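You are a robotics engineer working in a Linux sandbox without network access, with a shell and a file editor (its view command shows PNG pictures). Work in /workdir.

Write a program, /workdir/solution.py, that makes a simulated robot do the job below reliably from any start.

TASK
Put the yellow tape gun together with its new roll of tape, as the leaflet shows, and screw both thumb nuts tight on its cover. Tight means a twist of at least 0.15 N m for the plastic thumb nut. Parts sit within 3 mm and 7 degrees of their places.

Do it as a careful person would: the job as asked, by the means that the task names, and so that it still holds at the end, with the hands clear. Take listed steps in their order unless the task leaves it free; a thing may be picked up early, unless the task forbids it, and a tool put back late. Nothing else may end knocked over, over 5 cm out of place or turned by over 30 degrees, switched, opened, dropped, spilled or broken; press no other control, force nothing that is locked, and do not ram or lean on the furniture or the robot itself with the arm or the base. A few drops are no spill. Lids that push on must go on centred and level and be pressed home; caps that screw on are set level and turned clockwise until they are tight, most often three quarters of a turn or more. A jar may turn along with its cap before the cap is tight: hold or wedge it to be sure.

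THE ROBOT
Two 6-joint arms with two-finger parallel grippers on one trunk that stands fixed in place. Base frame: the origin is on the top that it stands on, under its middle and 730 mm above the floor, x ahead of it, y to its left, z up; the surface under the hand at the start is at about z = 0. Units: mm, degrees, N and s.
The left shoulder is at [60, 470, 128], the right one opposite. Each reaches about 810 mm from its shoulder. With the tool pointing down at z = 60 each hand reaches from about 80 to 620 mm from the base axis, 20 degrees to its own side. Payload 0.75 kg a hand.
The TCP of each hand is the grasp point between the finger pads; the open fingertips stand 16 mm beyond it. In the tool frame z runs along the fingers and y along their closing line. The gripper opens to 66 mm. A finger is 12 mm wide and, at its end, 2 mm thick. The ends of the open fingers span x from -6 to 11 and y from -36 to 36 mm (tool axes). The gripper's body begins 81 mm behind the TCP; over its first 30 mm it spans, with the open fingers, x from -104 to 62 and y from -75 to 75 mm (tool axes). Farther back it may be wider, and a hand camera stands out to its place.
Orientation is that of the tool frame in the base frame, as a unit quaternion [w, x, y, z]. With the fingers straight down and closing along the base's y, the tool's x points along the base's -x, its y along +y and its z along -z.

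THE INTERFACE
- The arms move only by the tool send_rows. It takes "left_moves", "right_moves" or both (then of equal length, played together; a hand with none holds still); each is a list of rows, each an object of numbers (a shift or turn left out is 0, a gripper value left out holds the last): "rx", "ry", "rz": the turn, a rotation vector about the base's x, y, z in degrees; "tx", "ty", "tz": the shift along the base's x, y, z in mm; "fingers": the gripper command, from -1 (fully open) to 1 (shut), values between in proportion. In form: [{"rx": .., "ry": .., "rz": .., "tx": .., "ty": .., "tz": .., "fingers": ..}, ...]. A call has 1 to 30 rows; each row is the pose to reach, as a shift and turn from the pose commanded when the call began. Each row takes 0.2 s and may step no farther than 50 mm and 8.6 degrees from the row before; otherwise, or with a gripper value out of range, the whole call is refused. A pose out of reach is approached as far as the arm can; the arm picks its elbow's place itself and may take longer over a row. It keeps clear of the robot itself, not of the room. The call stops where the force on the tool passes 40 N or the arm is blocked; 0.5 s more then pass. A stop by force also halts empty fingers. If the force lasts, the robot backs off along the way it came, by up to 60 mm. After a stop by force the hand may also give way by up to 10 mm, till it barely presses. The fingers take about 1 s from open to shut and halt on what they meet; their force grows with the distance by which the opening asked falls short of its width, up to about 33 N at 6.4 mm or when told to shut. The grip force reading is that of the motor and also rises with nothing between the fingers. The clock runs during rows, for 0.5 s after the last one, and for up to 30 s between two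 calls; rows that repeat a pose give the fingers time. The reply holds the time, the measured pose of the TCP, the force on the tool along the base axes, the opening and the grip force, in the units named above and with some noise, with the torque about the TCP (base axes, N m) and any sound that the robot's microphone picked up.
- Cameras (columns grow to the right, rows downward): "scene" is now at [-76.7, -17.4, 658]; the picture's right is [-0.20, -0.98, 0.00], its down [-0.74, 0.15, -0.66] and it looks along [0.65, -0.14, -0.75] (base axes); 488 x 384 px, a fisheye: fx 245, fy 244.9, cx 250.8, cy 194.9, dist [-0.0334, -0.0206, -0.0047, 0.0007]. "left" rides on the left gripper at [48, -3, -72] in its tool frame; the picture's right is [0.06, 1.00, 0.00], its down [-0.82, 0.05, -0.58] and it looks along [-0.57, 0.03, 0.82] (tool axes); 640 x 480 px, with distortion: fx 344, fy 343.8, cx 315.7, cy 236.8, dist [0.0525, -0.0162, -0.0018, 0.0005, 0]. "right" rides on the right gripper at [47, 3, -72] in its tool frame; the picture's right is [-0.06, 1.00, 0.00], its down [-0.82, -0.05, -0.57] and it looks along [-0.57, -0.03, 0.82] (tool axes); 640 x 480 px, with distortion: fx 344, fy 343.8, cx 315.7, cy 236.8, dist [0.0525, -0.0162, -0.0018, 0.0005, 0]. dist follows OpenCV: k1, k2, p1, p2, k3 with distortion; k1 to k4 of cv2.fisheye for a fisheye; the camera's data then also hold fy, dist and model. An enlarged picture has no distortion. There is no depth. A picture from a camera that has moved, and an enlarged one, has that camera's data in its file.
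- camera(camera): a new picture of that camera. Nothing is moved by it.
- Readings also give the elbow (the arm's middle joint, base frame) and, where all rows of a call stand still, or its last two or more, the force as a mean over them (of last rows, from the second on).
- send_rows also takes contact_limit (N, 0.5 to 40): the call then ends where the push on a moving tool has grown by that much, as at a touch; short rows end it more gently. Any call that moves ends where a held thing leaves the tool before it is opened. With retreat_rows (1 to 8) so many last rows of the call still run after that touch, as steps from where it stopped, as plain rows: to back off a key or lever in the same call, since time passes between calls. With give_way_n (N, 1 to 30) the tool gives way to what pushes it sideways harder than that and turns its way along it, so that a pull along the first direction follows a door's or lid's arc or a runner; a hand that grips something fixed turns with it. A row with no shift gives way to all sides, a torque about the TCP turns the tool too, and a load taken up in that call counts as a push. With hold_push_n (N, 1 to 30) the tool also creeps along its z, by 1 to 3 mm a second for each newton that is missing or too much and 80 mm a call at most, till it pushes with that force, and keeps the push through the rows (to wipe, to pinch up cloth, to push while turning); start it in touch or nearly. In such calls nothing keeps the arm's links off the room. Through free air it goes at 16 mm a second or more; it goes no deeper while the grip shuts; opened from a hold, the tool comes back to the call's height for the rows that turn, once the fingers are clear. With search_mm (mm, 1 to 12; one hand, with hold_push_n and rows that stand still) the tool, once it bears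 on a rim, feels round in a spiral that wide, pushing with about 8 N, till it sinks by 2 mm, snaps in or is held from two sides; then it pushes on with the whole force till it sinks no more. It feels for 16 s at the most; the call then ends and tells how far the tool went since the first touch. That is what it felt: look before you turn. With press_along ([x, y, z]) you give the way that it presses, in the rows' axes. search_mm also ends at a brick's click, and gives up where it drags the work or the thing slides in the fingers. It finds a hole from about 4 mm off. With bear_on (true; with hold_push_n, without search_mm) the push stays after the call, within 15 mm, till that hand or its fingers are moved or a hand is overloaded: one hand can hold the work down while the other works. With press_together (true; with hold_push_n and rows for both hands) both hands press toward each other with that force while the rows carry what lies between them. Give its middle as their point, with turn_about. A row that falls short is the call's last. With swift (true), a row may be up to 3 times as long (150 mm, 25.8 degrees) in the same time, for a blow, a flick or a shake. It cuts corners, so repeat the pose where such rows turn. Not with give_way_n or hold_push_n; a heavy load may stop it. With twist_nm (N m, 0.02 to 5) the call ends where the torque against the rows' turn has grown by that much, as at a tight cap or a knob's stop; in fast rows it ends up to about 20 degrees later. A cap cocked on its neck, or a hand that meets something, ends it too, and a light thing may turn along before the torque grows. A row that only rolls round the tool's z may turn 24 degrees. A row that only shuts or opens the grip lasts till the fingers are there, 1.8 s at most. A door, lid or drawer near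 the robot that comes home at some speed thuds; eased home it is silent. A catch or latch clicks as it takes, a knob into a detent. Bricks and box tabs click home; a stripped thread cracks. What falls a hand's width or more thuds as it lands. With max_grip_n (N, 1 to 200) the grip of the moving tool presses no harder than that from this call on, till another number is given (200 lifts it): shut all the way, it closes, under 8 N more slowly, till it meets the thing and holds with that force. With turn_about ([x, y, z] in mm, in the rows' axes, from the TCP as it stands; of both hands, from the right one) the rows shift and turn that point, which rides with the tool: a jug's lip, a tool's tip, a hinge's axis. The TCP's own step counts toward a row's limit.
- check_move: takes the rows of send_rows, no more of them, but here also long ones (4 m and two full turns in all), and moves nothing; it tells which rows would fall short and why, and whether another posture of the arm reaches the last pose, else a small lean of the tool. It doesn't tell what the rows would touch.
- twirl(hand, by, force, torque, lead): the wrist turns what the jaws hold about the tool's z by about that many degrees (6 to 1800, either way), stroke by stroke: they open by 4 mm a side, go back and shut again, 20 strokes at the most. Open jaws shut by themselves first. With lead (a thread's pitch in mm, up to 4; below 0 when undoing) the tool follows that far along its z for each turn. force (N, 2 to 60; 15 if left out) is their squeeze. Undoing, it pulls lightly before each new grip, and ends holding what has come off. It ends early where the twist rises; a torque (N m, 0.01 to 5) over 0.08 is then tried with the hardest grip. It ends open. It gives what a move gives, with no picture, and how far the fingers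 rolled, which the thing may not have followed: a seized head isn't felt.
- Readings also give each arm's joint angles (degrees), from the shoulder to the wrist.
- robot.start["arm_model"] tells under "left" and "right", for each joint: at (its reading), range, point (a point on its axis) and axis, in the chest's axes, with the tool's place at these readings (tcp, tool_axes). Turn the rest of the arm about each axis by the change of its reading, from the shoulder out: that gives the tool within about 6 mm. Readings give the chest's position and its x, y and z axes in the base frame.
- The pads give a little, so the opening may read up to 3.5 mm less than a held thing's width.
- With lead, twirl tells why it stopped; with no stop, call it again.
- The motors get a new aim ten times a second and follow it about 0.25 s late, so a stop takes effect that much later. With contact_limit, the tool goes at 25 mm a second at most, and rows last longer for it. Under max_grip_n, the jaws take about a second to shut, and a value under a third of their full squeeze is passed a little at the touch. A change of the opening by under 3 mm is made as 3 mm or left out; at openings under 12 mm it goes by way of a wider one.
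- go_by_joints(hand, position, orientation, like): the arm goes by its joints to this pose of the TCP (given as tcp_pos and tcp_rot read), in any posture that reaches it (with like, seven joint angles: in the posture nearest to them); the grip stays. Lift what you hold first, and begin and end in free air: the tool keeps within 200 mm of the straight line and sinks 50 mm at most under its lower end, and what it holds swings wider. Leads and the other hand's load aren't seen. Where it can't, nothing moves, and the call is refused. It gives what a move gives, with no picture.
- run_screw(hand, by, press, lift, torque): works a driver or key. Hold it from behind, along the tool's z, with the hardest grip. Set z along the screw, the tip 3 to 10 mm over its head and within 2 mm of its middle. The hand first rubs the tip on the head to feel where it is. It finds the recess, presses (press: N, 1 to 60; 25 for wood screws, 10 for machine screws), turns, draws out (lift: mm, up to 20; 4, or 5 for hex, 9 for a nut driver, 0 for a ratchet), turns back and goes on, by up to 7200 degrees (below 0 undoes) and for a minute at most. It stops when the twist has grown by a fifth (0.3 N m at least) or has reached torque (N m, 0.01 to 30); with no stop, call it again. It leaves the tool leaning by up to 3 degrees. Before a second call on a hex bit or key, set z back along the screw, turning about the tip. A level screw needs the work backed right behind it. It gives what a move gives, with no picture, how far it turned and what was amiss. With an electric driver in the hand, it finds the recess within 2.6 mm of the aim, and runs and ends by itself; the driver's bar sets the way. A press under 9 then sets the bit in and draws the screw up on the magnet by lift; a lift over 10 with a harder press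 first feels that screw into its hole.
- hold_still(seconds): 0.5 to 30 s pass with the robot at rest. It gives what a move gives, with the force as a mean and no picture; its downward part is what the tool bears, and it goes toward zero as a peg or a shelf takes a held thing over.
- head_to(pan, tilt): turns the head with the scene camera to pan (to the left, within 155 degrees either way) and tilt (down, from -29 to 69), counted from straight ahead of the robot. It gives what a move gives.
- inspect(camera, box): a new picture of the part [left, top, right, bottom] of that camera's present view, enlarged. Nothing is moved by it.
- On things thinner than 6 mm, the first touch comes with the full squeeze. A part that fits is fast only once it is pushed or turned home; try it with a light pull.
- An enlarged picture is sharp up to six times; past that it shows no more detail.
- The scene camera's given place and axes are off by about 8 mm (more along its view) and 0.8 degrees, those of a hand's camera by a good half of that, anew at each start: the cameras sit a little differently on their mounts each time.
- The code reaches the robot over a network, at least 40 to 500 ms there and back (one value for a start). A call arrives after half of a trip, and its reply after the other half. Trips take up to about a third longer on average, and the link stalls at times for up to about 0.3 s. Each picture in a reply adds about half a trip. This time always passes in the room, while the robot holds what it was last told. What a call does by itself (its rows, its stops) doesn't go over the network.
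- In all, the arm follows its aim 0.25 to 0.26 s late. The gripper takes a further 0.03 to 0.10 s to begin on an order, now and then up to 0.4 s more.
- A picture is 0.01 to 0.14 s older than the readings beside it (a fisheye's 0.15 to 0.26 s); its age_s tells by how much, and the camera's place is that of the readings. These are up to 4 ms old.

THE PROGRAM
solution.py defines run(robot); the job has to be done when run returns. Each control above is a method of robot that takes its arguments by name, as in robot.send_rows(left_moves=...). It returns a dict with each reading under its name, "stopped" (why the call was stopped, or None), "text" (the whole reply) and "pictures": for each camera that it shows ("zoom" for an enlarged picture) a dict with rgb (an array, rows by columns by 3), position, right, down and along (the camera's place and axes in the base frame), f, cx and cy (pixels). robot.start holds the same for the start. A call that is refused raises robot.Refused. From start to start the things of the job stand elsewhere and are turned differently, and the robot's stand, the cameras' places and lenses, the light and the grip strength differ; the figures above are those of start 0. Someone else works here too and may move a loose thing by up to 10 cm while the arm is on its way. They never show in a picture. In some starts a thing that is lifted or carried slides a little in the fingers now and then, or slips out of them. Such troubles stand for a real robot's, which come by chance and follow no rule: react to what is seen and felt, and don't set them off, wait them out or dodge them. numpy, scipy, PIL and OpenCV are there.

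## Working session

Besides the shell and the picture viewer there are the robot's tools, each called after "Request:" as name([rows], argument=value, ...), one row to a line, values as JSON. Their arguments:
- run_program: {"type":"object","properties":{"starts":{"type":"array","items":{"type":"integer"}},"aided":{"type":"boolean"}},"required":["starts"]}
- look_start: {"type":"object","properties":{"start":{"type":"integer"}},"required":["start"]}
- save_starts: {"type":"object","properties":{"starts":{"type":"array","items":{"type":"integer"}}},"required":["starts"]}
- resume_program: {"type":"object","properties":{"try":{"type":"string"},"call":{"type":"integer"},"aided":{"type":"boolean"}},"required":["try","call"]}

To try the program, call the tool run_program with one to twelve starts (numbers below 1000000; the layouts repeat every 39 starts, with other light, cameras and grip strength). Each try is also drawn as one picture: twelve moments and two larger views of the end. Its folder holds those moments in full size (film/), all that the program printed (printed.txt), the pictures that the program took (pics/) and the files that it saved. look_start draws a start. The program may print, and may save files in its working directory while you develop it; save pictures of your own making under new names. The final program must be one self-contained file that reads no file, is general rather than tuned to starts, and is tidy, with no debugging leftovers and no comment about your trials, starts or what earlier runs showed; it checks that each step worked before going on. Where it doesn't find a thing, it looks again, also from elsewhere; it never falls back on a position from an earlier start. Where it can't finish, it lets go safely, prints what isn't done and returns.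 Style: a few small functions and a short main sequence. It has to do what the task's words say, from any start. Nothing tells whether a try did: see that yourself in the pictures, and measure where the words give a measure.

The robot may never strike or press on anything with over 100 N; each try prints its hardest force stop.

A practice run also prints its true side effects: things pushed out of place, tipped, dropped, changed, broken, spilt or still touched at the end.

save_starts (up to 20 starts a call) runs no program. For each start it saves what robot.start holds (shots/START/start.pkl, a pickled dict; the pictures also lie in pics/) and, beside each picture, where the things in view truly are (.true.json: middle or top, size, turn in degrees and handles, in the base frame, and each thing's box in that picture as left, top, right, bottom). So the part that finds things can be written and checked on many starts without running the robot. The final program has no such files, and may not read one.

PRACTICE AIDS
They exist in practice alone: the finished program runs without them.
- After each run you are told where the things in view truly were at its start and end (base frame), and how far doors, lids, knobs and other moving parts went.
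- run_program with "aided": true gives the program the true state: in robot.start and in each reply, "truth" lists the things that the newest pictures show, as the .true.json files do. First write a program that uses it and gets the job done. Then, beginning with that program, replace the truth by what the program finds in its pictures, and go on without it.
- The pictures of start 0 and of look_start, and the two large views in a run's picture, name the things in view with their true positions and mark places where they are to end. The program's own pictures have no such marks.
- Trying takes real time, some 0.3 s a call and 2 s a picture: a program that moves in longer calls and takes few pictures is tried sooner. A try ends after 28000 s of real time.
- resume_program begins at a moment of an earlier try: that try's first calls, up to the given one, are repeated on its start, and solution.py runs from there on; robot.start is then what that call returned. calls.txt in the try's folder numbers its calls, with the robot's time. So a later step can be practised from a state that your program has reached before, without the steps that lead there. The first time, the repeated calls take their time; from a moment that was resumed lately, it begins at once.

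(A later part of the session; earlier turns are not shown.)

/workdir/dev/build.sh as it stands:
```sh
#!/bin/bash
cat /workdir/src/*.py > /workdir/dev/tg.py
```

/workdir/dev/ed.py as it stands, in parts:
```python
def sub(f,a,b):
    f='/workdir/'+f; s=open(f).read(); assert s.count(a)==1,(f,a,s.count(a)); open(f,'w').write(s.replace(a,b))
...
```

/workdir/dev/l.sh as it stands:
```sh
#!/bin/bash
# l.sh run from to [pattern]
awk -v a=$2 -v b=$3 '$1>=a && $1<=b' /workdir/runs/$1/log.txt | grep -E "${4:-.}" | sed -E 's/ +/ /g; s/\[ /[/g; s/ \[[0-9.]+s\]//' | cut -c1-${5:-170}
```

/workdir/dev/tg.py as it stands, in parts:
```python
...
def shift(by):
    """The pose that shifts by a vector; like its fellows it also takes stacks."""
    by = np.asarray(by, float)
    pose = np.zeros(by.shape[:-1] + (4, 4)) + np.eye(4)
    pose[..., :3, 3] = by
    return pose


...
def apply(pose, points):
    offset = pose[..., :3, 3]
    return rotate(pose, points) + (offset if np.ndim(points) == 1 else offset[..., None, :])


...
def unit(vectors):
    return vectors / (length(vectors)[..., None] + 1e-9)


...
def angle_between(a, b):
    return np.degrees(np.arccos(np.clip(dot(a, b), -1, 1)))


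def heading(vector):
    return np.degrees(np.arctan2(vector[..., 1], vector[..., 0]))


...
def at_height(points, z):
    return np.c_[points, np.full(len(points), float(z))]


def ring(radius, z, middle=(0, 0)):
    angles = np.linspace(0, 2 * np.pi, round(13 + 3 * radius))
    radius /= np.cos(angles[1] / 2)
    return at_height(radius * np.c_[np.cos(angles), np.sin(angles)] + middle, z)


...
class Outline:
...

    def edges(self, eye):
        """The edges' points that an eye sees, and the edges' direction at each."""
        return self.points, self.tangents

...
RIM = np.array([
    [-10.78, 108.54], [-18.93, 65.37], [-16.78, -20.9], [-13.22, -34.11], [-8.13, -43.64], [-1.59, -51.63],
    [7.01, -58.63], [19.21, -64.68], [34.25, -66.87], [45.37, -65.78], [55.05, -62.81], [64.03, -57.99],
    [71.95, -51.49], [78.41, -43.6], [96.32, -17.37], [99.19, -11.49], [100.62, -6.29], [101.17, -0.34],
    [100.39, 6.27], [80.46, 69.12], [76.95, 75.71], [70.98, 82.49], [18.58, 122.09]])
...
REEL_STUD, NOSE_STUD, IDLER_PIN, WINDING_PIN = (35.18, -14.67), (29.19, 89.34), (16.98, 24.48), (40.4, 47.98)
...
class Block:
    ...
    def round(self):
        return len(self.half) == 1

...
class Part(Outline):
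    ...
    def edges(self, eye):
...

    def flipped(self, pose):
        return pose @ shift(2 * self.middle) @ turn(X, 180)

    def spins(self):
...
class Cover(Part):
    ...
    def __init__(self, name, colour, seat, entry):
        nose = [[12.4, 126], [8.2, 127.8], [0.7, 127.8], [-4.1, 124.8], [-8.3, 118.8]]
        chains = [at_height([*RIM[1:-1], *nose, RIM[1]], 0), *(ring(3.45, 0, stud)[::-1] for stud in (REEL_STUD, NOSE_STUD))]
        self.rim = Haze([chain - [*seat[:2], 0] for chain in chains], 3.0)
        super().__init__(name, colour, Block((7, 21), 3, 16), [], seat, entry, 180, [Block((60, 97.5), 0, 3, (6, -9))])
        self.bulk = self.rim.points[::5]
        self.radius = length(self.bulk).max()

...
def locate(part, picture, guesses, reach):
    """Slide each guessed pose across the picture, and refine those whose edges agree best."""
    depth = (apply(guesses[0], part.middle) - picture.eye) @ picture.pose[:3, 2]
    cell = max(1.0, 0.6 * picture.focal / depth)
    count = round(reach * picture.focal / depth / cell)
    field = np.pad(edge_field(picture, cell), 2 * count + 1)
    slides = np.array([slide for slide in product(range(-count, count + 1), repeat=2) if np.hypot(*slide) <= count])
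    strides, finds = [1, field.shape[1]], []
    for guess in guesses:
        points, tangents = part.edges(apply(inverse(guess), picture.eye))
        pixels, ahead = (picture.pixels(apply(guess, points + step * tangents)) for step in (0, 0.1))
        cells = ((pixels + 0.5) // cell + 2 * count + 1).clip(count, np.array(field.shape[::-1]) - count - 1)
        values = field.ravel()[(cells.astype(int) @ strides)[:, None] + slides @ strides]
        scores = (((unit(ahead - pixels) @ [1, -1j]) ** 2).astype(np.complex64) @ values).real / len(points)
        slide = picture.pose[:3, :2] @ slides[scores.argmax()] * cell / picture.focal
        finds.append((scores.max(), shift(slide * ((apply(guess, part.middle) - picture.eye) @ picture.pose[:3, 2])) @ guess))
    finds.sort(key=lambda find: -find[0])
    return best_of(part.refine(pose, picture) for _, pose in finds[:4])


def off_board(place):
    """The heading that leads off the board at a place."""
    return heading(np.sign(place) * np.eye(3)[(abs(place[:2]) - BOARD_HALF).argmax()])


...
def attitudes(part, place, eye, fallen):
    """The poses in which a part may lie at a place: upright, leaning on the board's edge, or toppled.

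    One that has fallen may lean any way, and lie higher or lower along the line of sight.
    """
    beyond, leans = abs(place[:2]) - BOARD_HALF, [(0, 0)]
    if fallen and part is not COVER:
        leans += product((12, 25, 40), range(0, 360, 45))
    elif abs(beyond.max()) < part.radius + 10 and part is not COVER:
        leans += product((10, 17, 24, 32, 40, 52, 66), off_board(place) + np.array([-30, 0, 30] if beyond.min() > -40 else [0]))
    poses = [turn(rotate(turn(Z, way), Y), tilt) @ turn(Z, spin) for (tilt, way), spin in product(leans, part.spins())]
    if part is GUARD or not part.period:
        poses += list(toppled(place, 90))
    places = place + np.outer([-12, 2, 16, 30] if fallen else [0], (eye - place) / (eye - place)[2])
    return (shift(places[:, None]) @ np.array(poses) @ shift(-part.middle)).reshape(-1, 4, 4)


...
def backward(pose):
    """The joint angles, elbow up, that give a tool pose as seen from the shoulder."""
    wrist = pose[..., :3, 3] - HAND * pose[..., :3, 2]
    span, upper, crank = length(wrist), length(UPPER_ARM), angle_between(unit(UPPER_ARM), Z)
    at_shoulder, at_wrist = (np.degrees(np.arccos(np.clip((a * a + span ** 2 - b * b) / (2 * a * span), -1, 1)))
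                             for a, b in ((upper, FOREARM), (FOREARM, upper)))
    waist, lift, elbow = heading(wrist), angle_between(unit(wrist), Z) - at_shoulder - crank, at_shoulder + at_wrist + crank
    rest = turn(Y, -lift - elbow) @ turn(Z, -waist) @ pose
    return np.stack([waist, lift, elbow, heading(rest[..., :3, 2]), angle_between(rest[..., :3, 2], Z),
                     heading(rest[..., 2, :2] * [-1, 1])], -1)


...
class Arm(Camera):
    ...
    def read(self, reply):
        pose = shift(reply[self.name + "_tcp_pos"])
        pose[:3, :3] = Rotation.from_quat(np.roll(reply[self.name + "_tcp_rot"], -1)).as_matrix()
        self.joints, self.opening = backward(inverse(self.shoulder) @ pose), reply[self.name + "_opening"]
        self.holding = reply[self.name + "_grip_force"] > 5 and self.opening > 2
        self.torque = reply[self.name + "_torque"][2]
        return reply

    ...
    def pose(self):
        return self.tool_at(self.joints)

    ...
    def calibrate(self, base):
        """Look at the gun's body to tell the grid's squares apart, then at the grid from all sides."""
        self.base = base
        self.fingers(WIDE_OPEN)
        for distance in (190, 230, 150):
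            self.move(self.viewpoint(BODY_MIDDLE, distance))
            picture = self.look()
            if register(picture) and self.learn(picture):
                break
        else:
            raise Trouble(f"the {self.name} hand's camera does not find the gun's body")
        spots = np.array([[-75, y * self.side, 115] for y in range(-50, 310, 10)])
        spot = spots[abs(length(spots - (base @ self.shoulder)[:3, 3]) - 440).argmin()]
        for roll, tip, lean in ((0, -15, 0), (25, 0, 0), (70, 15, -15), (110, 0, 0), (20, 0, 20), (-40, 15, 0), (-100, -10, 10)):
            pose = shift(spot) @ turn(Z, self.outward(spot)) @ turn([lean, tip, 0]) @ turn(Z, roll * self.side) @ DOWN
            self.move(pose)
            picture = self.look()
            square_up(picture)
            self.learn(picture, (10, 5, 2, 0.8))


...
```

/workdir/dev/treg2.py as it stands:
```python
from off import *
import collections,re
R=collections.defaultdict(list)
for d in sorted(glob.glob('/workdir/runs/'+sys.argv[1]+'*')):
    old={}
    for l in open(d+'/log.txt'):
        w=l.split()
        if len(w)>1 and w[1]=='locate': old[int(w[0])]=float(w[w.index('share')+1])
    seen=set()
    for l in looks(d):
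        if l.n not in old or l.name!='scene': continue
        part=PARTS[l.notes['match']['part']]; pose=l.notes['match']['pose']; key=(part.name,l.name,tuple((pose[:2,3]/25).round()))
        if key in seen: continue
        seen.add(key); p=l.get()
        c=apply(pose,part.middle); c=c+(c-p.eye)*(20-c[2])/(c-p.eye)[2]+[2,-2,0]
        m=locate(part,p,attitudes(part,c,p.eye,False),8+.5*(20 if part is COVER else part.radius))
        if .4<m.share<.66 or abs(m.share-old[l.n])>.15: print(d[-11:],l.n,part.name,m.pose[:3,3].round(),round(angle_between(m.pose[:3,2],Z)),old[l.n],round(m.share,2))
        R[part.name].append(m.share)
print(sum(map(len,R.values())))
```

```bash
cd /workdir && awk 'length>120 {print FILENAME": "FNR": "length}' src/*.py; cat dev/ed.py; python3 -m pyflakes solution.py 2>&1 | head; dev/l.sh 030_start20 1 110 "locate nose|settle|plan|Trying" 200 | head -60
```

```text
src/35_parts.py: 102: 125
src/35_parts.py: 170: 126
src/35_parts.py: 194: 128
src/40_robot.py: 63: 124
src/40_robot.py: 288: 129
def sub(f,a,b):
    f='/workdir/'+f; s=open(f).read(); assert s.count(a)==1,(f,a,s.count(a)); open(f,'w').write(s.replace(a,b))
def between(f,a,b,new):
    f='/workdir/'+f; s=open(f).read(); i=s.index(a); j=s.index(b,i+1) if b else len(s); open(f,'w').write(s[:i]+new+s[j:])
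python3.13: No module named pyflakes
7 settle guide roller [-58.87 19.1 10.91] 0.0
8 settle reel guard [-140.84 225.99 10.86] 0.0
9 settle cover [-8.58 364.52 11.2 ] 0.0
10 settle thumb nut [-125.95 269.85 11.1 ] 0.0
11 settle thumb nut [-237.44 -31.93 0.2 ] 0.0
12 locate nose roller [-16.7 -68.42 18. ] tilt 92.6 share 0.56 49 from guess
12 settle nose roller [-19.19 -67.37 21.68] 90.0
14 plan_move ===== nose roller right final False w 21.1 target [-100. 80. 11.] q take [72. 44. 80. -48. 95. 14.] q put [87. 44. 75. -53. 82. 121.] pitch 51.0
19 locate nose roller [-19.86 -69.65 21.19] tilt 88.1 share 0.35 35 from guess [-0.67 -2.27 -0.49 1.93 -0.12 2.27]
19 locate nose roller [-25.99 -64.72 22.78] tilt 113.0 share 0.56 40 from guess
19 settle nose roller [-25.99 -64.72 22.78] 113.0
26 PRINT Trying again: the right arm halted: stopped in row 9 (right hand): the force on the tool passed its limit at 40 N (the readings are from after the stop); the commanded pose is now the measure
33 settle guide roller [-58.81 19.29 11.15] 0.0
34 settle reel guard [-140.6 226.24 11.08] 0.0
35 settle cover [-8.2 364.64 10.89] 0.0
36 settle thumb nut [-125.54 270.2 10.95] 0.0
37 settle thumb nut [-237.24 -31.73 -0.1 ] 0.0
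38 locate nose roller [-134.05 264.85 18.44] tilt 22.5 share 0.33 30 from guess
39 locate nose roller [-16.22 -68.44 17.54] tilt 92.9 share 0.5 45 from guess
40 locate nose roller [-143.5 -351.59 27.12] tilt 89.4 share 0.38 39 from guess
41 locate nose roller [-40.55 347.67 17.05] tilt 88.3 share 0.47 44 from guess
42 locate nose roller [-142.67 -352.71 25.52] tilt 89.5 share 0.39 37 from guess
43 locate nose roller [-85.63 -530.88 27.15] tilt 87.4 share 0.32 26 from guess
49 locate nose roller [-0.16 90.95 21.55] tilt 89.6 share 0.83 85 from guess
49 settle nose roller [-0.2 91.01 21.63] 90.0
52 plan_move ===== nose roller right final False w 21.1 target [-50. -120. 21.52] q take [63. 30. 91. -26. 36. 135.] q put [54. 31. 90. -6. 91. -94.] pitch 90.0
57 locate nose roller [-0.62 91.63 23.45] tilt 89.8 share 0.8 74 from guess [-0.42 0.62 1.82 -0.13 -0.05 0.03]
57 settle nose roller [0.48 91.81 21.81] 90.0
65 PRINT Trying again: something is in the way of the right hand.
72 settle guide roller [-58.89 19.06 10.95] 0.0
73 settle reel guard [-140.91 225.95 10.98] 0.0
74 settle cover [-8.72 364.33 11.19] 0.0
75 settle thumb nut [-125.91 269.88 10.98] 0.0
76 settle thumb nut [-237.38 -32.01 -0.04] 0.0
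77 locate nose roller [-136.7 246.19 23.9 ] tilt 92.6 share 0.37 37 from guess
78 locate nose roller [-141.61 -352.61 25.64] tilt 92.7 share 0.45 44 from guess
79 locate nose roller [-16.66 -68.74 17.87] tilt 90.4 share 0.47 44 from guess
80 locate nose roller [129.5 -351.48 10.07] tilt 55.4 share 0.64 42 from guess
80 settle nose roller [121.47 -345.15 19.34] 56.1
86 locate nose roller [2.5 -160.49 11.6 ] tilt 89.9 share 0.43 29 from guess
87 locate nose roller [12.07 -116.79 -1.26] tilt 38.8 share 0.32 21 from guess
88 locate nose roller [1.1 91.73 22.77] tilt 89.5 share 0.84 84 from guess
88 settle nose roller [1.63 91.05 21.71] 90.0
91 plan_move ===== nose roller right final False w 21.1 target [-50. -120. 21.52] q take [63. 30. 91. -26. 36. 135.] q put [54. 31. 90. -6. 91. -94.] pitch 90.0
96 locate nose roller [0.44 92.79 23.35] tilt 89.9 share 0.76 71 from guess [-1.19 1.74 1.64 -0.1 0.04 0.02]
96 settle nose roller [1.48 92.96 21.69] 90.0
104 PRINT Trying again: something is in the way of the right hand.
```

```bash
cd /workdir && cat > dev/e1.py <<'EOF'
import sys; sys.path.insert(0,'/workdir/dev')
from ed import *
sub('src/35_parts.py','''        chains = [at_height([*RIM[1:-1], *nose, RIM[1]], 0), *(ring(3.45, 0, stud)[::-1] for stud in (REEL_STUD, NOSE_STUD))]
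''','''        holes = [ring(3.45, 0, stud)[::-1] for stud in (REEL_STUD, NOSE_STUD)]
        chains = [at_height([*RIM[1:-1], *nose, RIM[1]], 0), *holes]
''')
sub('src/35_parts.py','''    depth = (apply(guesses[0], part.middle) - picture.eye) @ picture.pose[:3, 2]
    cell = max(1.0, 0.6 * picture.focal / depth)
    count = round(reach * picture.focal / depth / cell)
''','''    depths = (apply(guesses, part.middle) - picture.eye) @ picture.pose[:3, 2]
    cell = max(1.0, 0.6 * picture.focal / depths[0])
    count = round(reach * picture.focal / depths[0] / cell)
''')
sub('src/35_parts.py','''    for guess in guesses:
''','''    for guess, depth in zip(guesses, depths):
''')
sub('src/35_parts.py','''shift(slide * ((apply(guess, part.middle) - picture.eye) @ picture.pose[:3, 2])) @ guess))''','''shift(slide * depth) @ guess))''')
sub('src/35_parts.py','''        leans += product((10, 17, 24, 32, 40, 52, 66), off_board(place) + np.array([-30, 0, 30] if beyond.min() > -40 else [0]))
''','''        ways = off_board(place) + np.array([-30, 0, 30] if beyond.min() > -40 else [0])
        leans += product((10, 17, 24, 32, 40, 52, 66), ways)
''')
sub('src/35_parts.py','''    def edges(self, eye):
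        points, tangents, radius''','''    def edges(self, eye):
        """The edges and round flanks that the part does not hide from an eye, one point to a square mm of view."""
        points, tangents, radius''')
sub('src/35_parts.py','''    def flipped(self, pose):
''','''    def flipped(self, pose):
        """The pose in which the part lies upside down at the same place."""
''')
sub('src/40_robot.py','''    waist, lift, elbow = heading(wrist), angle_between(unit(wrist), Z) - at_shoulder - crank, at_shoulder + at_wrist + crank
''','''    waist, lift = heading(wrist), angle_between(unit(wrist), Z) - at_shoulder - crank
    elbow = at_shoulder + at_wrist + crank
''')
sub('src/40_robot.py','''        for roll, tip, lean in ((0, -15, 0), (25, 0, 0), (70, 15, -15), (110, 0, 0), (20, 0, 20), (-40, 15, 0), (-100, -10, 10)):
''','''        views = (0, -15, 0), (25, 0, 0), (70, 15, -15), (110, 0, 0), (20, 0, 20), (-40, 15, 0), (-100, -10, 10)
        for roll, tip, lean in views:
''')
EOF
python3 dev/e1.py && bash dev/build.sh && cp dev/tg.py solution.py && awk 'length>120' solution.py | wc -l && python3 - <<'EOF'
import ast,re,collections
s=open('/workdir/solution.py').read()
t=ast.parse(s)
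names=collections.Counter(re.findall(r'[A-Za-z_]\w*',s))
for n in ast.walk(t):
    if isinstance(n,(ast.FunctionDef,ast.ClassDef)) and names[n.name]<2: print('unused',n.name)
    if isinstance(n,ast.Name) and isinstance(n.ctx,ast.Store) and names[n.id]<2: print('unused var',n.id)
EOF
grep -n "locate(" solution.py; (timeout 500 python3 dev/treg2.py | tail -5)
```

```text
0
556:def locate(part, picture, guesses, reach):
974:            match = locate(part, picture, attitudes(part, place, picture.eye, fallen), 8 + 0.5 * size)
1116:        match = locate(part, picture, guesses.reshape(-1, 4, 4), reach)
1296:            stud = locate(Stud(), picture, seat[None], 4.5)Traceback (most recent call last):
  File "/workdir/dev/treg2.py", line 4, in <module>
    for d in sorted(glob.glob('/workdir/runs/'+sys.argv[1]+'*')):
                                               ~~~~~~~~^^^
IndexError: list index out of range
```

```bash
cd /workdir && cmp dev/tg.py solution.py && echo same && cat dev/treg2.py && (timeout 400 python3 dev/treg2.py 027 | tail -8)
```

```text
same
from off import *
import collections,re
R=collections.defaultdict(list)
for d in sorted(glob.glob('/workdir/runs/'+sys.argv[1]+'*')):
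    old={}
    for l in open(d+'/log.txt'):
        w=l.split()
        if len(w)>1 and w[1]=='locate': old[int(w[0])]=float(w[w.index('share')+1])
    seen=set()
    for l in looks(d):
        if l.n not in old or l.name!='scene': continue
        part=PARTS[l.notes['match']['part']]; pose=l.notes['match']['pose']; key=(part.name,l.name,tuple((pose[:2,3]/25).round()))
        if key in seen: continue
        seen.add(key); p=l.get()
        c=apply(pose,part.middle); c=c+(c-p.eye)*(20-c[2])/(c-p.eye)[2]+[2,-2,0]
        m=locate(part,p,attitudes(part,c,p.eye,False),8+.5*(20 if part is COVER else part.radius))
        if .4<m.share<.66 or abs(m.share-old[l.n])>.15: print(d[-11:],l.n,part.name,m.pose[:3,3].round(),round(angle_between(m.pose[:3,2],Z)),old[l.n],round(m.share,2))
        R[part.name].append(m.share)
print(sum(map(len,R.values())))
027_start12 54 cover [ 30. 342.  11.] 0 0.68 0.65
027_start12 62 small gear [ -4. 414.  23.] 67 0.09 0.42
027_start41 61 small gear [  3. 411.  23.] 69 0.08 0.46
104
```

Request:
run_program(starts=[1017,1023,1033,1039,1040,1042])

```text
start 1017: the program ran to its end; ended at 1254 s after 814 calls; force stops 0; side effects: none; picture: runs/032_start1017/film.png
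truly, at the start (base frame, mm): large reel gear middle [271.0, -408.0, 22.0], turned 86.0 degrees; idler gear middle [237.0, -33.0, 22.0], turned -32.0 degrees; small winding gear middle [345.0, -265.0, 22.0], turned -90.0 degrees; adhesive tape roll middle [369.0, -401.0, 17.0], turned -118.0 degrees; take-up spool middle [453.0, -356.0, 18.0], turned 119.0 degrees; nose roller middle [242.0, -178.0, 21.0], turned 108.0 degrees; reel guard middle [159.0, -134.0, 9.0], turned -95.0 degrees; tape gun cover middle [340.0, 286.0, 19.0], turned 154.0 degrees; plastic thumb nut middle [191.0, 261.0, 16.0], turned 130.0 degrees; plastic thumb nut middle [266.0, 90.0, 16.0], turned -104.0 degrees; grey project board middle [345.0, -30.0, 13.0], turned -90.0 degrees; tape gun body middle [386.0, -42.0, 30.0], turned -90.0 degrees; tape gun leaflet middle [610.0, -30.0, 133.0], turned -90.0 degrees; white tray middle [230.0, -630.0, 14.0], turned -90.0 degrees
truly, at the end (base frame, mm): idler gear middle [362.0, -5.0, 26.0], turned -53.0 degrees; adhesive tape roll middle [380.0, -44.0, 27.0], turned -123.0 degrees; nose roller middle [348.0, 92.0, 25.0], turned -25.0 degrees; reel guard middle [428.0, -27.0, 23.0], turned -91.0 degrees; tape gun cover middle [387.0, 0.0, 45.0], turned -91.0 degrees; plastic thumb nut middle [376.0, 59.0, 45.0], turned 52.0 degrees; plastic thumb nut middle [380.0, -45.0, 45.0], turned 63.0 degrees; white tray middle [230.0, -630.0, 14.0], turned -90.0 degrees; wooden stamp middle [290.0, 720.0, 11.0], turned -82.0 degrees; paint pot middle [60.0, -640.0, 24.0], turned -90.0 degrees
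Trying again: the take-up spool is not where it should be.
The tape gun is put together and both thumb nuts are tight.

start 1023: the program ran to its end; ended at 1091 s after 793 calls; force stops 0; side effects: none; picture: runs/032_start1023/film.png
truly, at the start (base frame, mm): large reel gear middle [265.0, -155.0, 22.0], turned -90.0 degrees; idler gear middle [198.0, -70.0, 22.0], turned 16.0 degrees; small winding gear middle [377.0, -436.0, 22.0], turned -16.0 degrees; adhesive tape roll middle [455.0, -515.0, 17.0], turned -40.0 degrees; take-up spool middle [448.0, -397.0, 18.0], turned 76.0 degrees; guide roller middle [253.0, -393.0, 21.0], turned 136.0 degrees; nose roller middle [152.0, -225.0, 10.0], turned 27.0 degrees; reel guard middle [160.0, 135.0, 9.0], turned 134.0 degrees; tape gun cover middle [407.0, 156.0, 19.0], turned 83.0 degrees; plastic thumb nut middle [250.0, -28.0, 16.0], turned -102.0 degrees; plastic thumb nut middle [270.0, 235.0, 16.0], turned -132.0 degrees; grey project board middle [345.0, -130.0, 13.0], turned -90.0 degrees; tape gun body middle [386.0, -142.0, 30.0], turned -90.0 degrees; tape gun leaflet middle [610.0, -130.0, 133.0], turned -90.0 degrees
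truly, at the end (base frame, mm): large reel gear middle [380.0, -146.0, 26.0], turned -98.0 degrees; idler gear middle [362.0, -107.0, 26.0], turned 41.0 degrees; small winding gear middle [387.0, -84.0, 26.0], turned -173.0 degrees; adhesive tape roll middle [379.0, -146.0, 27.0], turned 2.0 degrees; take-up spool middle [387.0, -83.0, 28.0], turned -71.0 degrees; guide roller middle [345.0, -68.0, 25.0], turned -117.0 degrees; reel guard middle [428.0, -129.0, 23.0], turned 89.0 degrees; tape gun cover middle [388.0, -101.0, 45.0], turned -91.0 degrees; plastic thumb nut middle [380.0, -146.0, 45.0], turned 107.0 degrees; plastic thumb nut middle [376.0, -42.0, 45.0], turned -74.0 degrees; wooden stamp middle [290.0, 620.0, 11.0], turned -82.0 degrees; white tray middle [230.0, -730.0, 14.0], turned -90.0 degrees; tape gun body middle [386.0, -143.0, 30.0], turned -91.0 degrees; box leaflet middle [519.0, 780.0, 133.0], turned -90.0 degrees; grey project board middle [345.0, -130.0, 13.0], turned -90.0 degrees
The tape gun is put together and both thumb nuts are tight.

start 1033: the program ran to its end; ended at 1207 s after 891 calls; force stops 0; side effects: none; picture: runs/032_start1033/film.png
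truly, at the start (base frame, mm): large reel gear middle [259.0, -209.0, 22.0], turned -21.0 degrees; idler gear middle [223.0, -427.0, 19.0], turned 172.0 degrees; small winding gear middle [356.0, -302.0, 22.0], turned -13.0 degrees; adhesive tape roll middle [465.0, -417.0, 17.0], turned 163.0 degrees; take-up spool middle [462.0, -259.0, 18.0], turned 156.0 degrees; nose roller middle [202.0, -35.0, 21.0], turned 47.0 degrees; reel guard middle [205.0, 136.0, 20.0], turned -33.0 degrees; tape gun cover middle [386.0, 303.0, 19.0], turned 114.0 degrees; plastic thumb nut middle [179.0, 226.0, 11.0], turned 91.0 degrees; plastic thumb nut middle [195.0, 61.0, 16.0], turned -35.0 degrees; grey project board middle [345.0, -30.0, 13.0], turned -90.0 degrees; tape gun body middle [386.0, -42.0, 30.0], turned -90.0 degrees; tape gun leaflet middle [615.0, -31.0, 133.0], turned -90.0 degrees
truly, at the end (base frame, mm): idler gear middle [362.0, -4.0, 26.0], turned -47.0 degrees; adhesive tape roll middle [379.0, -42.0, 27.0], turned 16.0 degrees; nose roller middle [345.0, 93.0, 25.0], turned -99.0 degrees; reel guard middle [427.0, -25.0, 23.0], turned -90.0 degrees; tape gun cover middle [386.0, 1.0, 45.0], turned -90.0 degrees; plastic thumb nut middle [373.0, 61.0, 45.0], turned -62.0 degrees; white tray middle [230.0, -630.0, 14.0], turned -90.0 degrees; wooden stamp middle [290.0, 720.0, 11.0], turned -82.0 degrees; paint pot middle [60.0, -640.0, 24.0], turned -90.0 degrees
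The tape gun is put together and both thumb nuts are tight.

start 1039: the program ran to its end; ended at 1182 s after 791 calls; force stops 0; side effects: none; picture: runs/032_start1039/film.png
truly, at the start (base frame, mm): large reel gear middle [167.0, -243.0, 17.0], turned -176.0 degrees; idler gear middle [236.0, -250.0, 22.0], turned 83.0 degrees; small winding gear middle [388.0, -321.0, 22.0], turned 106.0 degrees; adhesive tape roll middle [449.0, -402.0, 17.0], turned 37.0 degrees; take-up spool middle [405.0, -478.0, 14.0], turned 58.0 degrees; nose roller middle [286.0, -198.0, 21.0], turned -128.0 degrees; reel guard middle [262.0, -64.0, 20.0], turned -79.0 degrees; tape gun cover middle [347.0, 284.0, 19.0], turned 98.0 degrees; plastic thumb nut middle [228.0, 65.0, 16.0], turned 38.0 degrees; plastic thumb nut middle [227.0, 221.0, 16.0], turned -172.0 degrees; grey project board middle [345.0, -80.0, 13.0], turned -90.0 degrees; tape gun body middle [386.0, -92.0, 30.0], turned -90.0 degrees; tape gun leaflet middle [610.0, -80.0, 133.0], turned -90.0 degrees; white tray middle [230.0, -680.0, 14.0], turned -90.0 degrees
truly, at the end (base frame, mm): idler gear middle [361.0, -54.0, 26.0], turned 74.0 degrees; adhesive tape roll middle [379.0, -93.0, 27.0], turned -110.0 degrees; nose roller middle [345.0, 43.0, 25.0], turned -142.0 degrees; reel guard middle [427.0, -75.0, 23.0], turned 90.0 degrees; tape gun cover middle [386.0, -48.0, 45.0], turned -90.0 degrees; plastic thumb nut middle [373.0, 11.0, 45.0], turned 42.0 degrees; wooden stamp middle [290.0, 670.0, 11.0], turned -82.0 degrees; white tray middle [230.0, -680.0, 14.0], turned -90.0 degrees; paint pot middle [60.0, -690.0, 24.0], turned -90.0 degrees; box leaflet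 middle [519.0, 830.0, 133.0], turned -90.0 degrees; tape gun body middle [386.0, -90.0, 30.0], turned -90.0 degrees
The tape gun is put together and both thumb nuts are tight.

start 1040: the program ran to its end; ended at 1216 s after 845 calls; force stops 0; side effects: none; picture: runs/032_start1040/film.png
truly, at the start (base frame, mm): large reel gear middle [168.0, -364.0, 17.0], turned -105.0 degrees; idler gear middle [198.0, 8.0, 22.0], turned -166.0 degrees; small winding gear middle [301.0, -381.0, 22.0], turned 69.0 degrees; adhesive tape roll middle [398.0, -383.0, 17.0], turned 79.0 degrees; take-up spool middle [493.0, -291.0, 18.0], turned 179.0 degrees; nose roller middle [264.0, 216.0, 21.0], turned -36.0 degrees; reel guard middle [261.0, 262.0, 20.0], turned -165.0 degrees; tape gun cover middle [391.0, 240.0, 19.0], turned -90.0 degrees; plastic thumb nut middle [259.0, 81.0, 16.0], turned -87.0 degrees; plastic thumb nut middle [178.0, 182.0, 11.0], turned 84.0 degrees; grey project board middle [345.0, -30.0, 13.0], turned -90.0 degrees; tape gun body middle [386.0, -42.0, 30.0], turned -90.0 degrees; tape gun leaflet middle [616.0, -47.0, 133.0], turned -90.0 degrees
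truly, at the end (base frame, mm): idler gear middle [361.0, -4.0, 26.0], turned 71.0 degrees; adhesive tape roll middle [379.0, -43.0, 27.0], turned -67.0 degrees; nose roller middle [345.0, 93.0, 25.0], turned -112.0 degrees; reel guard middle [427.0, -25.0, 23.0], turned 90.0 degrees; tape gun cover middle [385.0, 2.0, 45.0], turned -90.0 degrees; plastic thumb nut middle [374.0, 61.0, 45.0], turned -99.0 degrees; white tray middle [230.0, -630.0, 14.0], turned -90.0 degrees; wooden stamp middle [290.0, 720.0, 11.0], turned -82.0 degrees; paint pot middle [60.0, -640.0, 24.0], turned -90.0 degrees
The tape gun is put together and both thumb nuts are tight.

start 1042: the program ran to its end; ended at 1038 s after 794 calls; force stops 0; side effects: none; picture: runs/032_start1042/film.png
truly, at the start (base frame, mm): large reel gear middle [225.0, -478.0, 19.0], turned -40.0 degrees; idler gear middle [233.0, -332.0, 22.0], turned 26.0 degrees; small winding gear middle [349.0, -464.0, 22.0], turned 109.0 degrees; adhesive tape roll middle [452.0, -451.0, 17.0], turned -122.0 degrees; take-up spool middle [348.0, -409.0, 18.0], turned -16.0 degrees; guide roller middle [290.0, -284.0, 21.0], turned -137.0 degrees; nose roller middle [160.0, 1.0, 10.0], turned -81.0 degrees; reel guard middle [195.0, 52.0, 20.0], turned -110.0 degrees; tape gun cover middle [454.0, 231.0, 19.0], turned 180.0 degrees; plastic thumb nut middle [164.0, -86.0, 5.0], turned 166.0 degrees; plastic thumb nut middle [218.0, 110.0, 16.0], turned 78.0 degrees; wooden stamp middle [290.0, 670.0, 11.0], turned -82.0 degrees; tape gun body middle [386.0, -92.0, 30.0], turned -90.0 degrees; white tray middle [230.0, -680.0, 14.0], turned -90.0 degrees; grey project board middle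 [345.0, -80.0, 13.0], turned -90.0 degrees; box leaflet middle [519.0, 830.0, 133.0], turned -90.0 degrees
truly, at the end (base frame, mm): idler gear middle [361.0, -54.0, 26.0], turned 41.0 degrees; adhesive tape roll middle [379.0, -94.0, 27.0], turned 91.0 degrees; nose roller middle [346.0, 43.0, 25.0], turned 108.0 degrees; reel guard middle [427.0, -75.0, 23.0], turned 90.0 degrees; tape gun cover middle [386.0, -48.0, 45.0], turned -90.0 degrees; plastic thumb nut middle [374.0, 11.0, 45.0], turned 35.0 degrees; wooden stamp middle [290.0, 670.0, 11.0], turned -82.0 degrees; white tray middle [230.0, -680.0, 14.0], turned -90.0 degrees; paint pot middle [60.0, -690.0, 24.0], turned -90.0 degrees; tape gun body middle [386.0, -90.0, 30.0], turned -90.0 degrees; box leaflet middle [519.0, 830.0, 133.0], turned -90.0 degrees
Trying again: the large gear is not where it should be.
The tape gun is put together and both thumb nuts are tight.
```

```bash
cd /workdir && for d in runs/032_*; do echo "== $d"; cat $d/printed.txt | cut -c1-220; tail -1 $d/calls.txt | cut -c1-100; done
```

```text
== runs/032_start1017
Trying again: the take-up spool is not where it should be.
The tape gun is put together and both thumb nuts are tight.
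814 1253.5 s go_by_joints
== runs/032_start1023
The tape gun is put together and both thumb nuts are tight.
793 1091.0 s go_by_joints
== runs/032_start1033
The tape gun is put together and both thumb nuts are tight.
891 1207.4 s go_by_joints
== runs/032_start1039
The tape gun is put together and both thumb nuts are tight.
791 1182.1 s go_by_joints
== runs/032_start1040
The tape gun is put together and both thumb nuts are tight.
845 1215.9 s go_by_joints
== runs/032_start1042
Trying again: the large gear is not where it should be.
The tape gun is put together and both thumb nuts are tight.
794 1037.7 s go_by_joints
```

```bash
cd /workdir && ls runs/032_start1033 runs/032_start1033/film; python3 -c "
from PIL import Image
im=Image.open('runs/032_start1033/film.png'); print(im.size)"; ls runs/032_start1033/pics | tail -5; tail -25 runs/032_start1033/calls.txt
```

```text
runs/032_start1033:
calls.txt
film
film.png
pics
printed.txt
solution.py

runs/032_start1033/film:
00_0s.png
01_31s.png
02_87s.png
03_126s.png
04_187s.png
05_288s.png
06_398s.png
07_615s.png
08_726s.png
09_848s.png
10_1045s.png
11_1207s.png
(1280, 1000)
874_zoom.png
902_zoom.json
902_zoom.png
931_zoom.json
931_zoom.png
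867 1176.0 s send_rows
868 1177.0 s send_rows
869 1178.2 s send_rows
870 1181.5 s send_rows
871 1182.3 s go_by_joints
872 1182.3 s inspect
873 1184.2 s send_rows
874 1185.9 s send_rows
875 1187.1 s send_rows
876 1188.1 s send_rows
877 1189.0 s send_rows
878 1190.0 s send_rows
879 1191.0 s send_rows
880 1191.9 s send_rows
881 1192.9 s send_rows
882 1193.8 s send_rows
883 1194.8 s send_rows
884 1195.8 s send_rows
885 1196.7 s send_rows
886 1197.7 s send_rows
887 1199.3 s send_rows
888 1202.0 s send_rows
889 1203.4 s send_rows
890 1205.6 s send_rows
891 1207.4 s go_by_joints
```

View /workdir/runs/032_start1033/film.png

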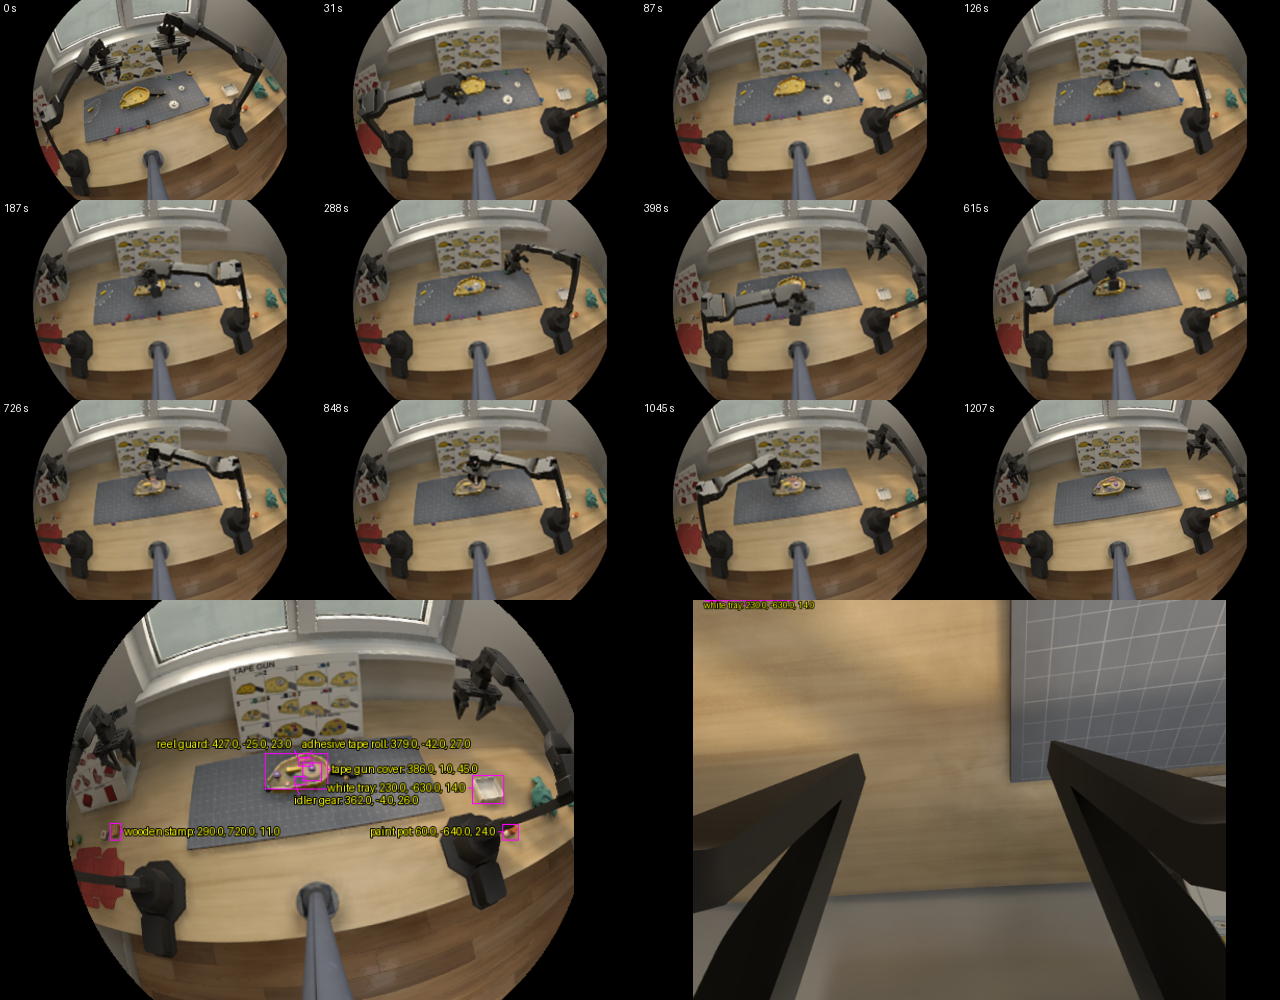

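```bash
cd /workdir && ls runs/032_start1033/pics | wc -l && ls runs/032_start1033/pics | grep png | tr '\n' ' ' && cat runs/032_start1033/pics/931_zoom.json | head -c 600; echo; cat dev/main.py | head -80
```

```text
562
000_left.png 000_right.png 000_scene.png 006_scene.png 007_zoom.png 008_zoom.png 009_zoom.png 010_zoom.png 014_zoom.png 016_zoom.png 019_zoom.png 021_zoom.png 024_zoom.png 027_zoom.png 029_zoom.png 032_zoom.png 037_zoom.png 039_zoom.png 042_zoom.png 044_zoom.png 047_zoom.png 050_zoom.png 052_zoom.png 055_zoom.png 057_zoom.png 058_zoom.png 059_zoom.png 060_zoom.png 061_zoom.png 062_zoom.png 063_zoom.png 064_zoom.png 065_zoom.png 066_zoom.png 067_zoom.png 068_zoom.png 070_zoom.png 071_zoom.png 072_zoom.png 073_zoom.png 074_zoom.png 083_zoom.png 084_zoom.png 099_zoom.png 100_zoom.png 107_zoom.png 113_zoom.png 117_zoom.png 118_zoom.png 119_zoom.png 120_zoom.png 121_zoom.png 122_zoom.png 123_zoom.png 124_zoom.png 125_zoom.png 126_zoom.png 127_zoom.png 128_zoom.png 129_zoom.png 130_zoom.png 131_zoom.png 132_zoom.png 133_zoom.png 141_zoom.png 142_zoom.png 155_zoom.png 156_zoom.png 164_zoom.png 170_zoom.png 173_zoom.png 174_zoom.png 175_zoom.png 176_zoom.png 177_zoom.png 178_zoom.png 179_zoom.png 180_zoom.png 181_zoom.png 182_zoom.png 183_zoom.png 184_zoom.png 185_zoom.png 186_zoom.png 187_zoom.png 188_zoom.png 197_zoom.png 198_zoom.png 210_zoom.png 211_zoom.png 215_zoom.png 217_zoom.png 219_zoom.png 230_zoom.png 232_zoom.png 238_zoom.png 241_zoom.png 242_zoom.png 243_zoom.png 244_zoom.png 245_zoom.png 246_zoom.png 247_zoom.png 248_zoom.png 249_zoom.png 250_zoom.png 251_zoom.png 252_zoom.png 253_zoom.png 254_zoom.png 261_zoom.png 262_zoom.png 273_zoom.png 274_zoom.png 279_zoom.png 284_zoom.png 287_zoom.png 288_zoom.png 289_zoom.png 290_zoom.png 291_zoom.png 293_zoom.png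 294_zoom.png 295_zoom.png 296_zoom.png 297_zoom.png 298_zoom.png 299_zoom.png 300_zoom.png 301_zoom.png 307_zoom.png 308_zoom.png 321_zoom.png 322_zoom.png 327_zoom.png 333_zoom.png 336_zoom.png 337_zoom.png 338_zoom.png 339_zoom.png 340_zoom.png 341_zoom.png 342_zoom.png 343_zoom.png 345_zoom.png 346_zoom.png 347_zoom.png 348_zoom.png 355_zoom.png 356_zoom.png 368_zoom.png 369_zoom.png 374_zoom.png 376_zoom.png 381_zoom.png 384_zoom.png 385_zoom.png 386_zoom.png 387_zoom.png 388_zoom.png 389_zoom.png 390_zoom.png 391_zoom.png 392_zoom.png 393_zoom.png 394_zoom.png 404_zoom.png 405_zoom.png 418_zoom.png 427_zoom.png 428_zoom.png 429_zoom.png 430_zoom.png 431_zoom.png 432_zoom.png 433_zoom.png 434_zoom.png 435_zoom.png 436_zoom.png 437_zoom.png 443_zoom.png 444_zoom.png 456_zoom.png 457_zoom.png 461_zoom.png 466_zoom.png 470_zoom.png 471_zoom.png 472_zoom.png 473_zoom.png 474_zoom.png 475_zoom.png 476_zoom.png 477_zoom.png 478_zoom.png 479_zoom.png 486_zoom.png 487_zoom.png 497_zoom.png 498_zoom.png 505_zoom.png 515_zoom.png 519_zoom.png 520_zoom.png 521_zoom.png 522_zoom.png 523_zoom.png 524_zoom.png 525_zoom.png 526_zoom.png 527_zoom.png 533_zoom.png 534_zoom.png 546_zoom.png 547_zoom.png 551_zoom.png 556_zoom.png 559_zoom.png 560_zoom.png 561_zoom.png 562_zoom.png 563_zoom.png 564_zoom.png 565_zoom.png 566_zoom.png 572_zoom.png 573_zoom.png 583_zoom.png 584_zoom.png 588_zoom.png 592_zoom.png 596_zoom.png 603_zoom.png 610_zoom.png 618_zoom.png 628_zoom.png 636_zoom.png 645_zoom.png 654_zoom.png 661_zoom.png 692_zoom.png 712_zoom.png 713_zoom.png 714_zoom.png 715_zoom.png 716_zoom.png 717_zoom.png 718_zoom.png 726_zoom.png 727_zoom.png 739_zoom.png 747_zoom.png 748_zoom.png 749_zoom.png 750_zoom.png 751_zoom.png 752_zoom.png 753_zoom.png 760_zoom.png 761_zoom.png 772_zoom.png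 773_zoom.png 787_zoom.png 790_zoom.png 792_zoom.png 797_zoom.png 799_zoom.png 801_zoom.png 809_zoom.png 811_zoom.png 815_zoom.png 819_zoom.png 825_zoom.png 833_zoom.png 843_zoom.png 850_zoom.png 858_zoom.png 866_zoom.png 874_zoom.png 902_zoom.png 931_zoom.png {"position": [369.0, 12.2, 129.8], "right": [-0.9966, 0.0821, -0.0019], "down": [0.0662, 0.816, 0.5742], "along": [0.0487, 0.5722, -0.8187], "f": 976.9, "cx": 326.1, "cy": 321.8, "age_s": 0.036}
import sys; sys.path.insert(0,'/workdir/dev')
from drv import *
import traceback
def run(robot):
    robot=hook(robot)
    try: tg.run(robot)
    except Exception: log('PRINT',traceback.format_exc())
```

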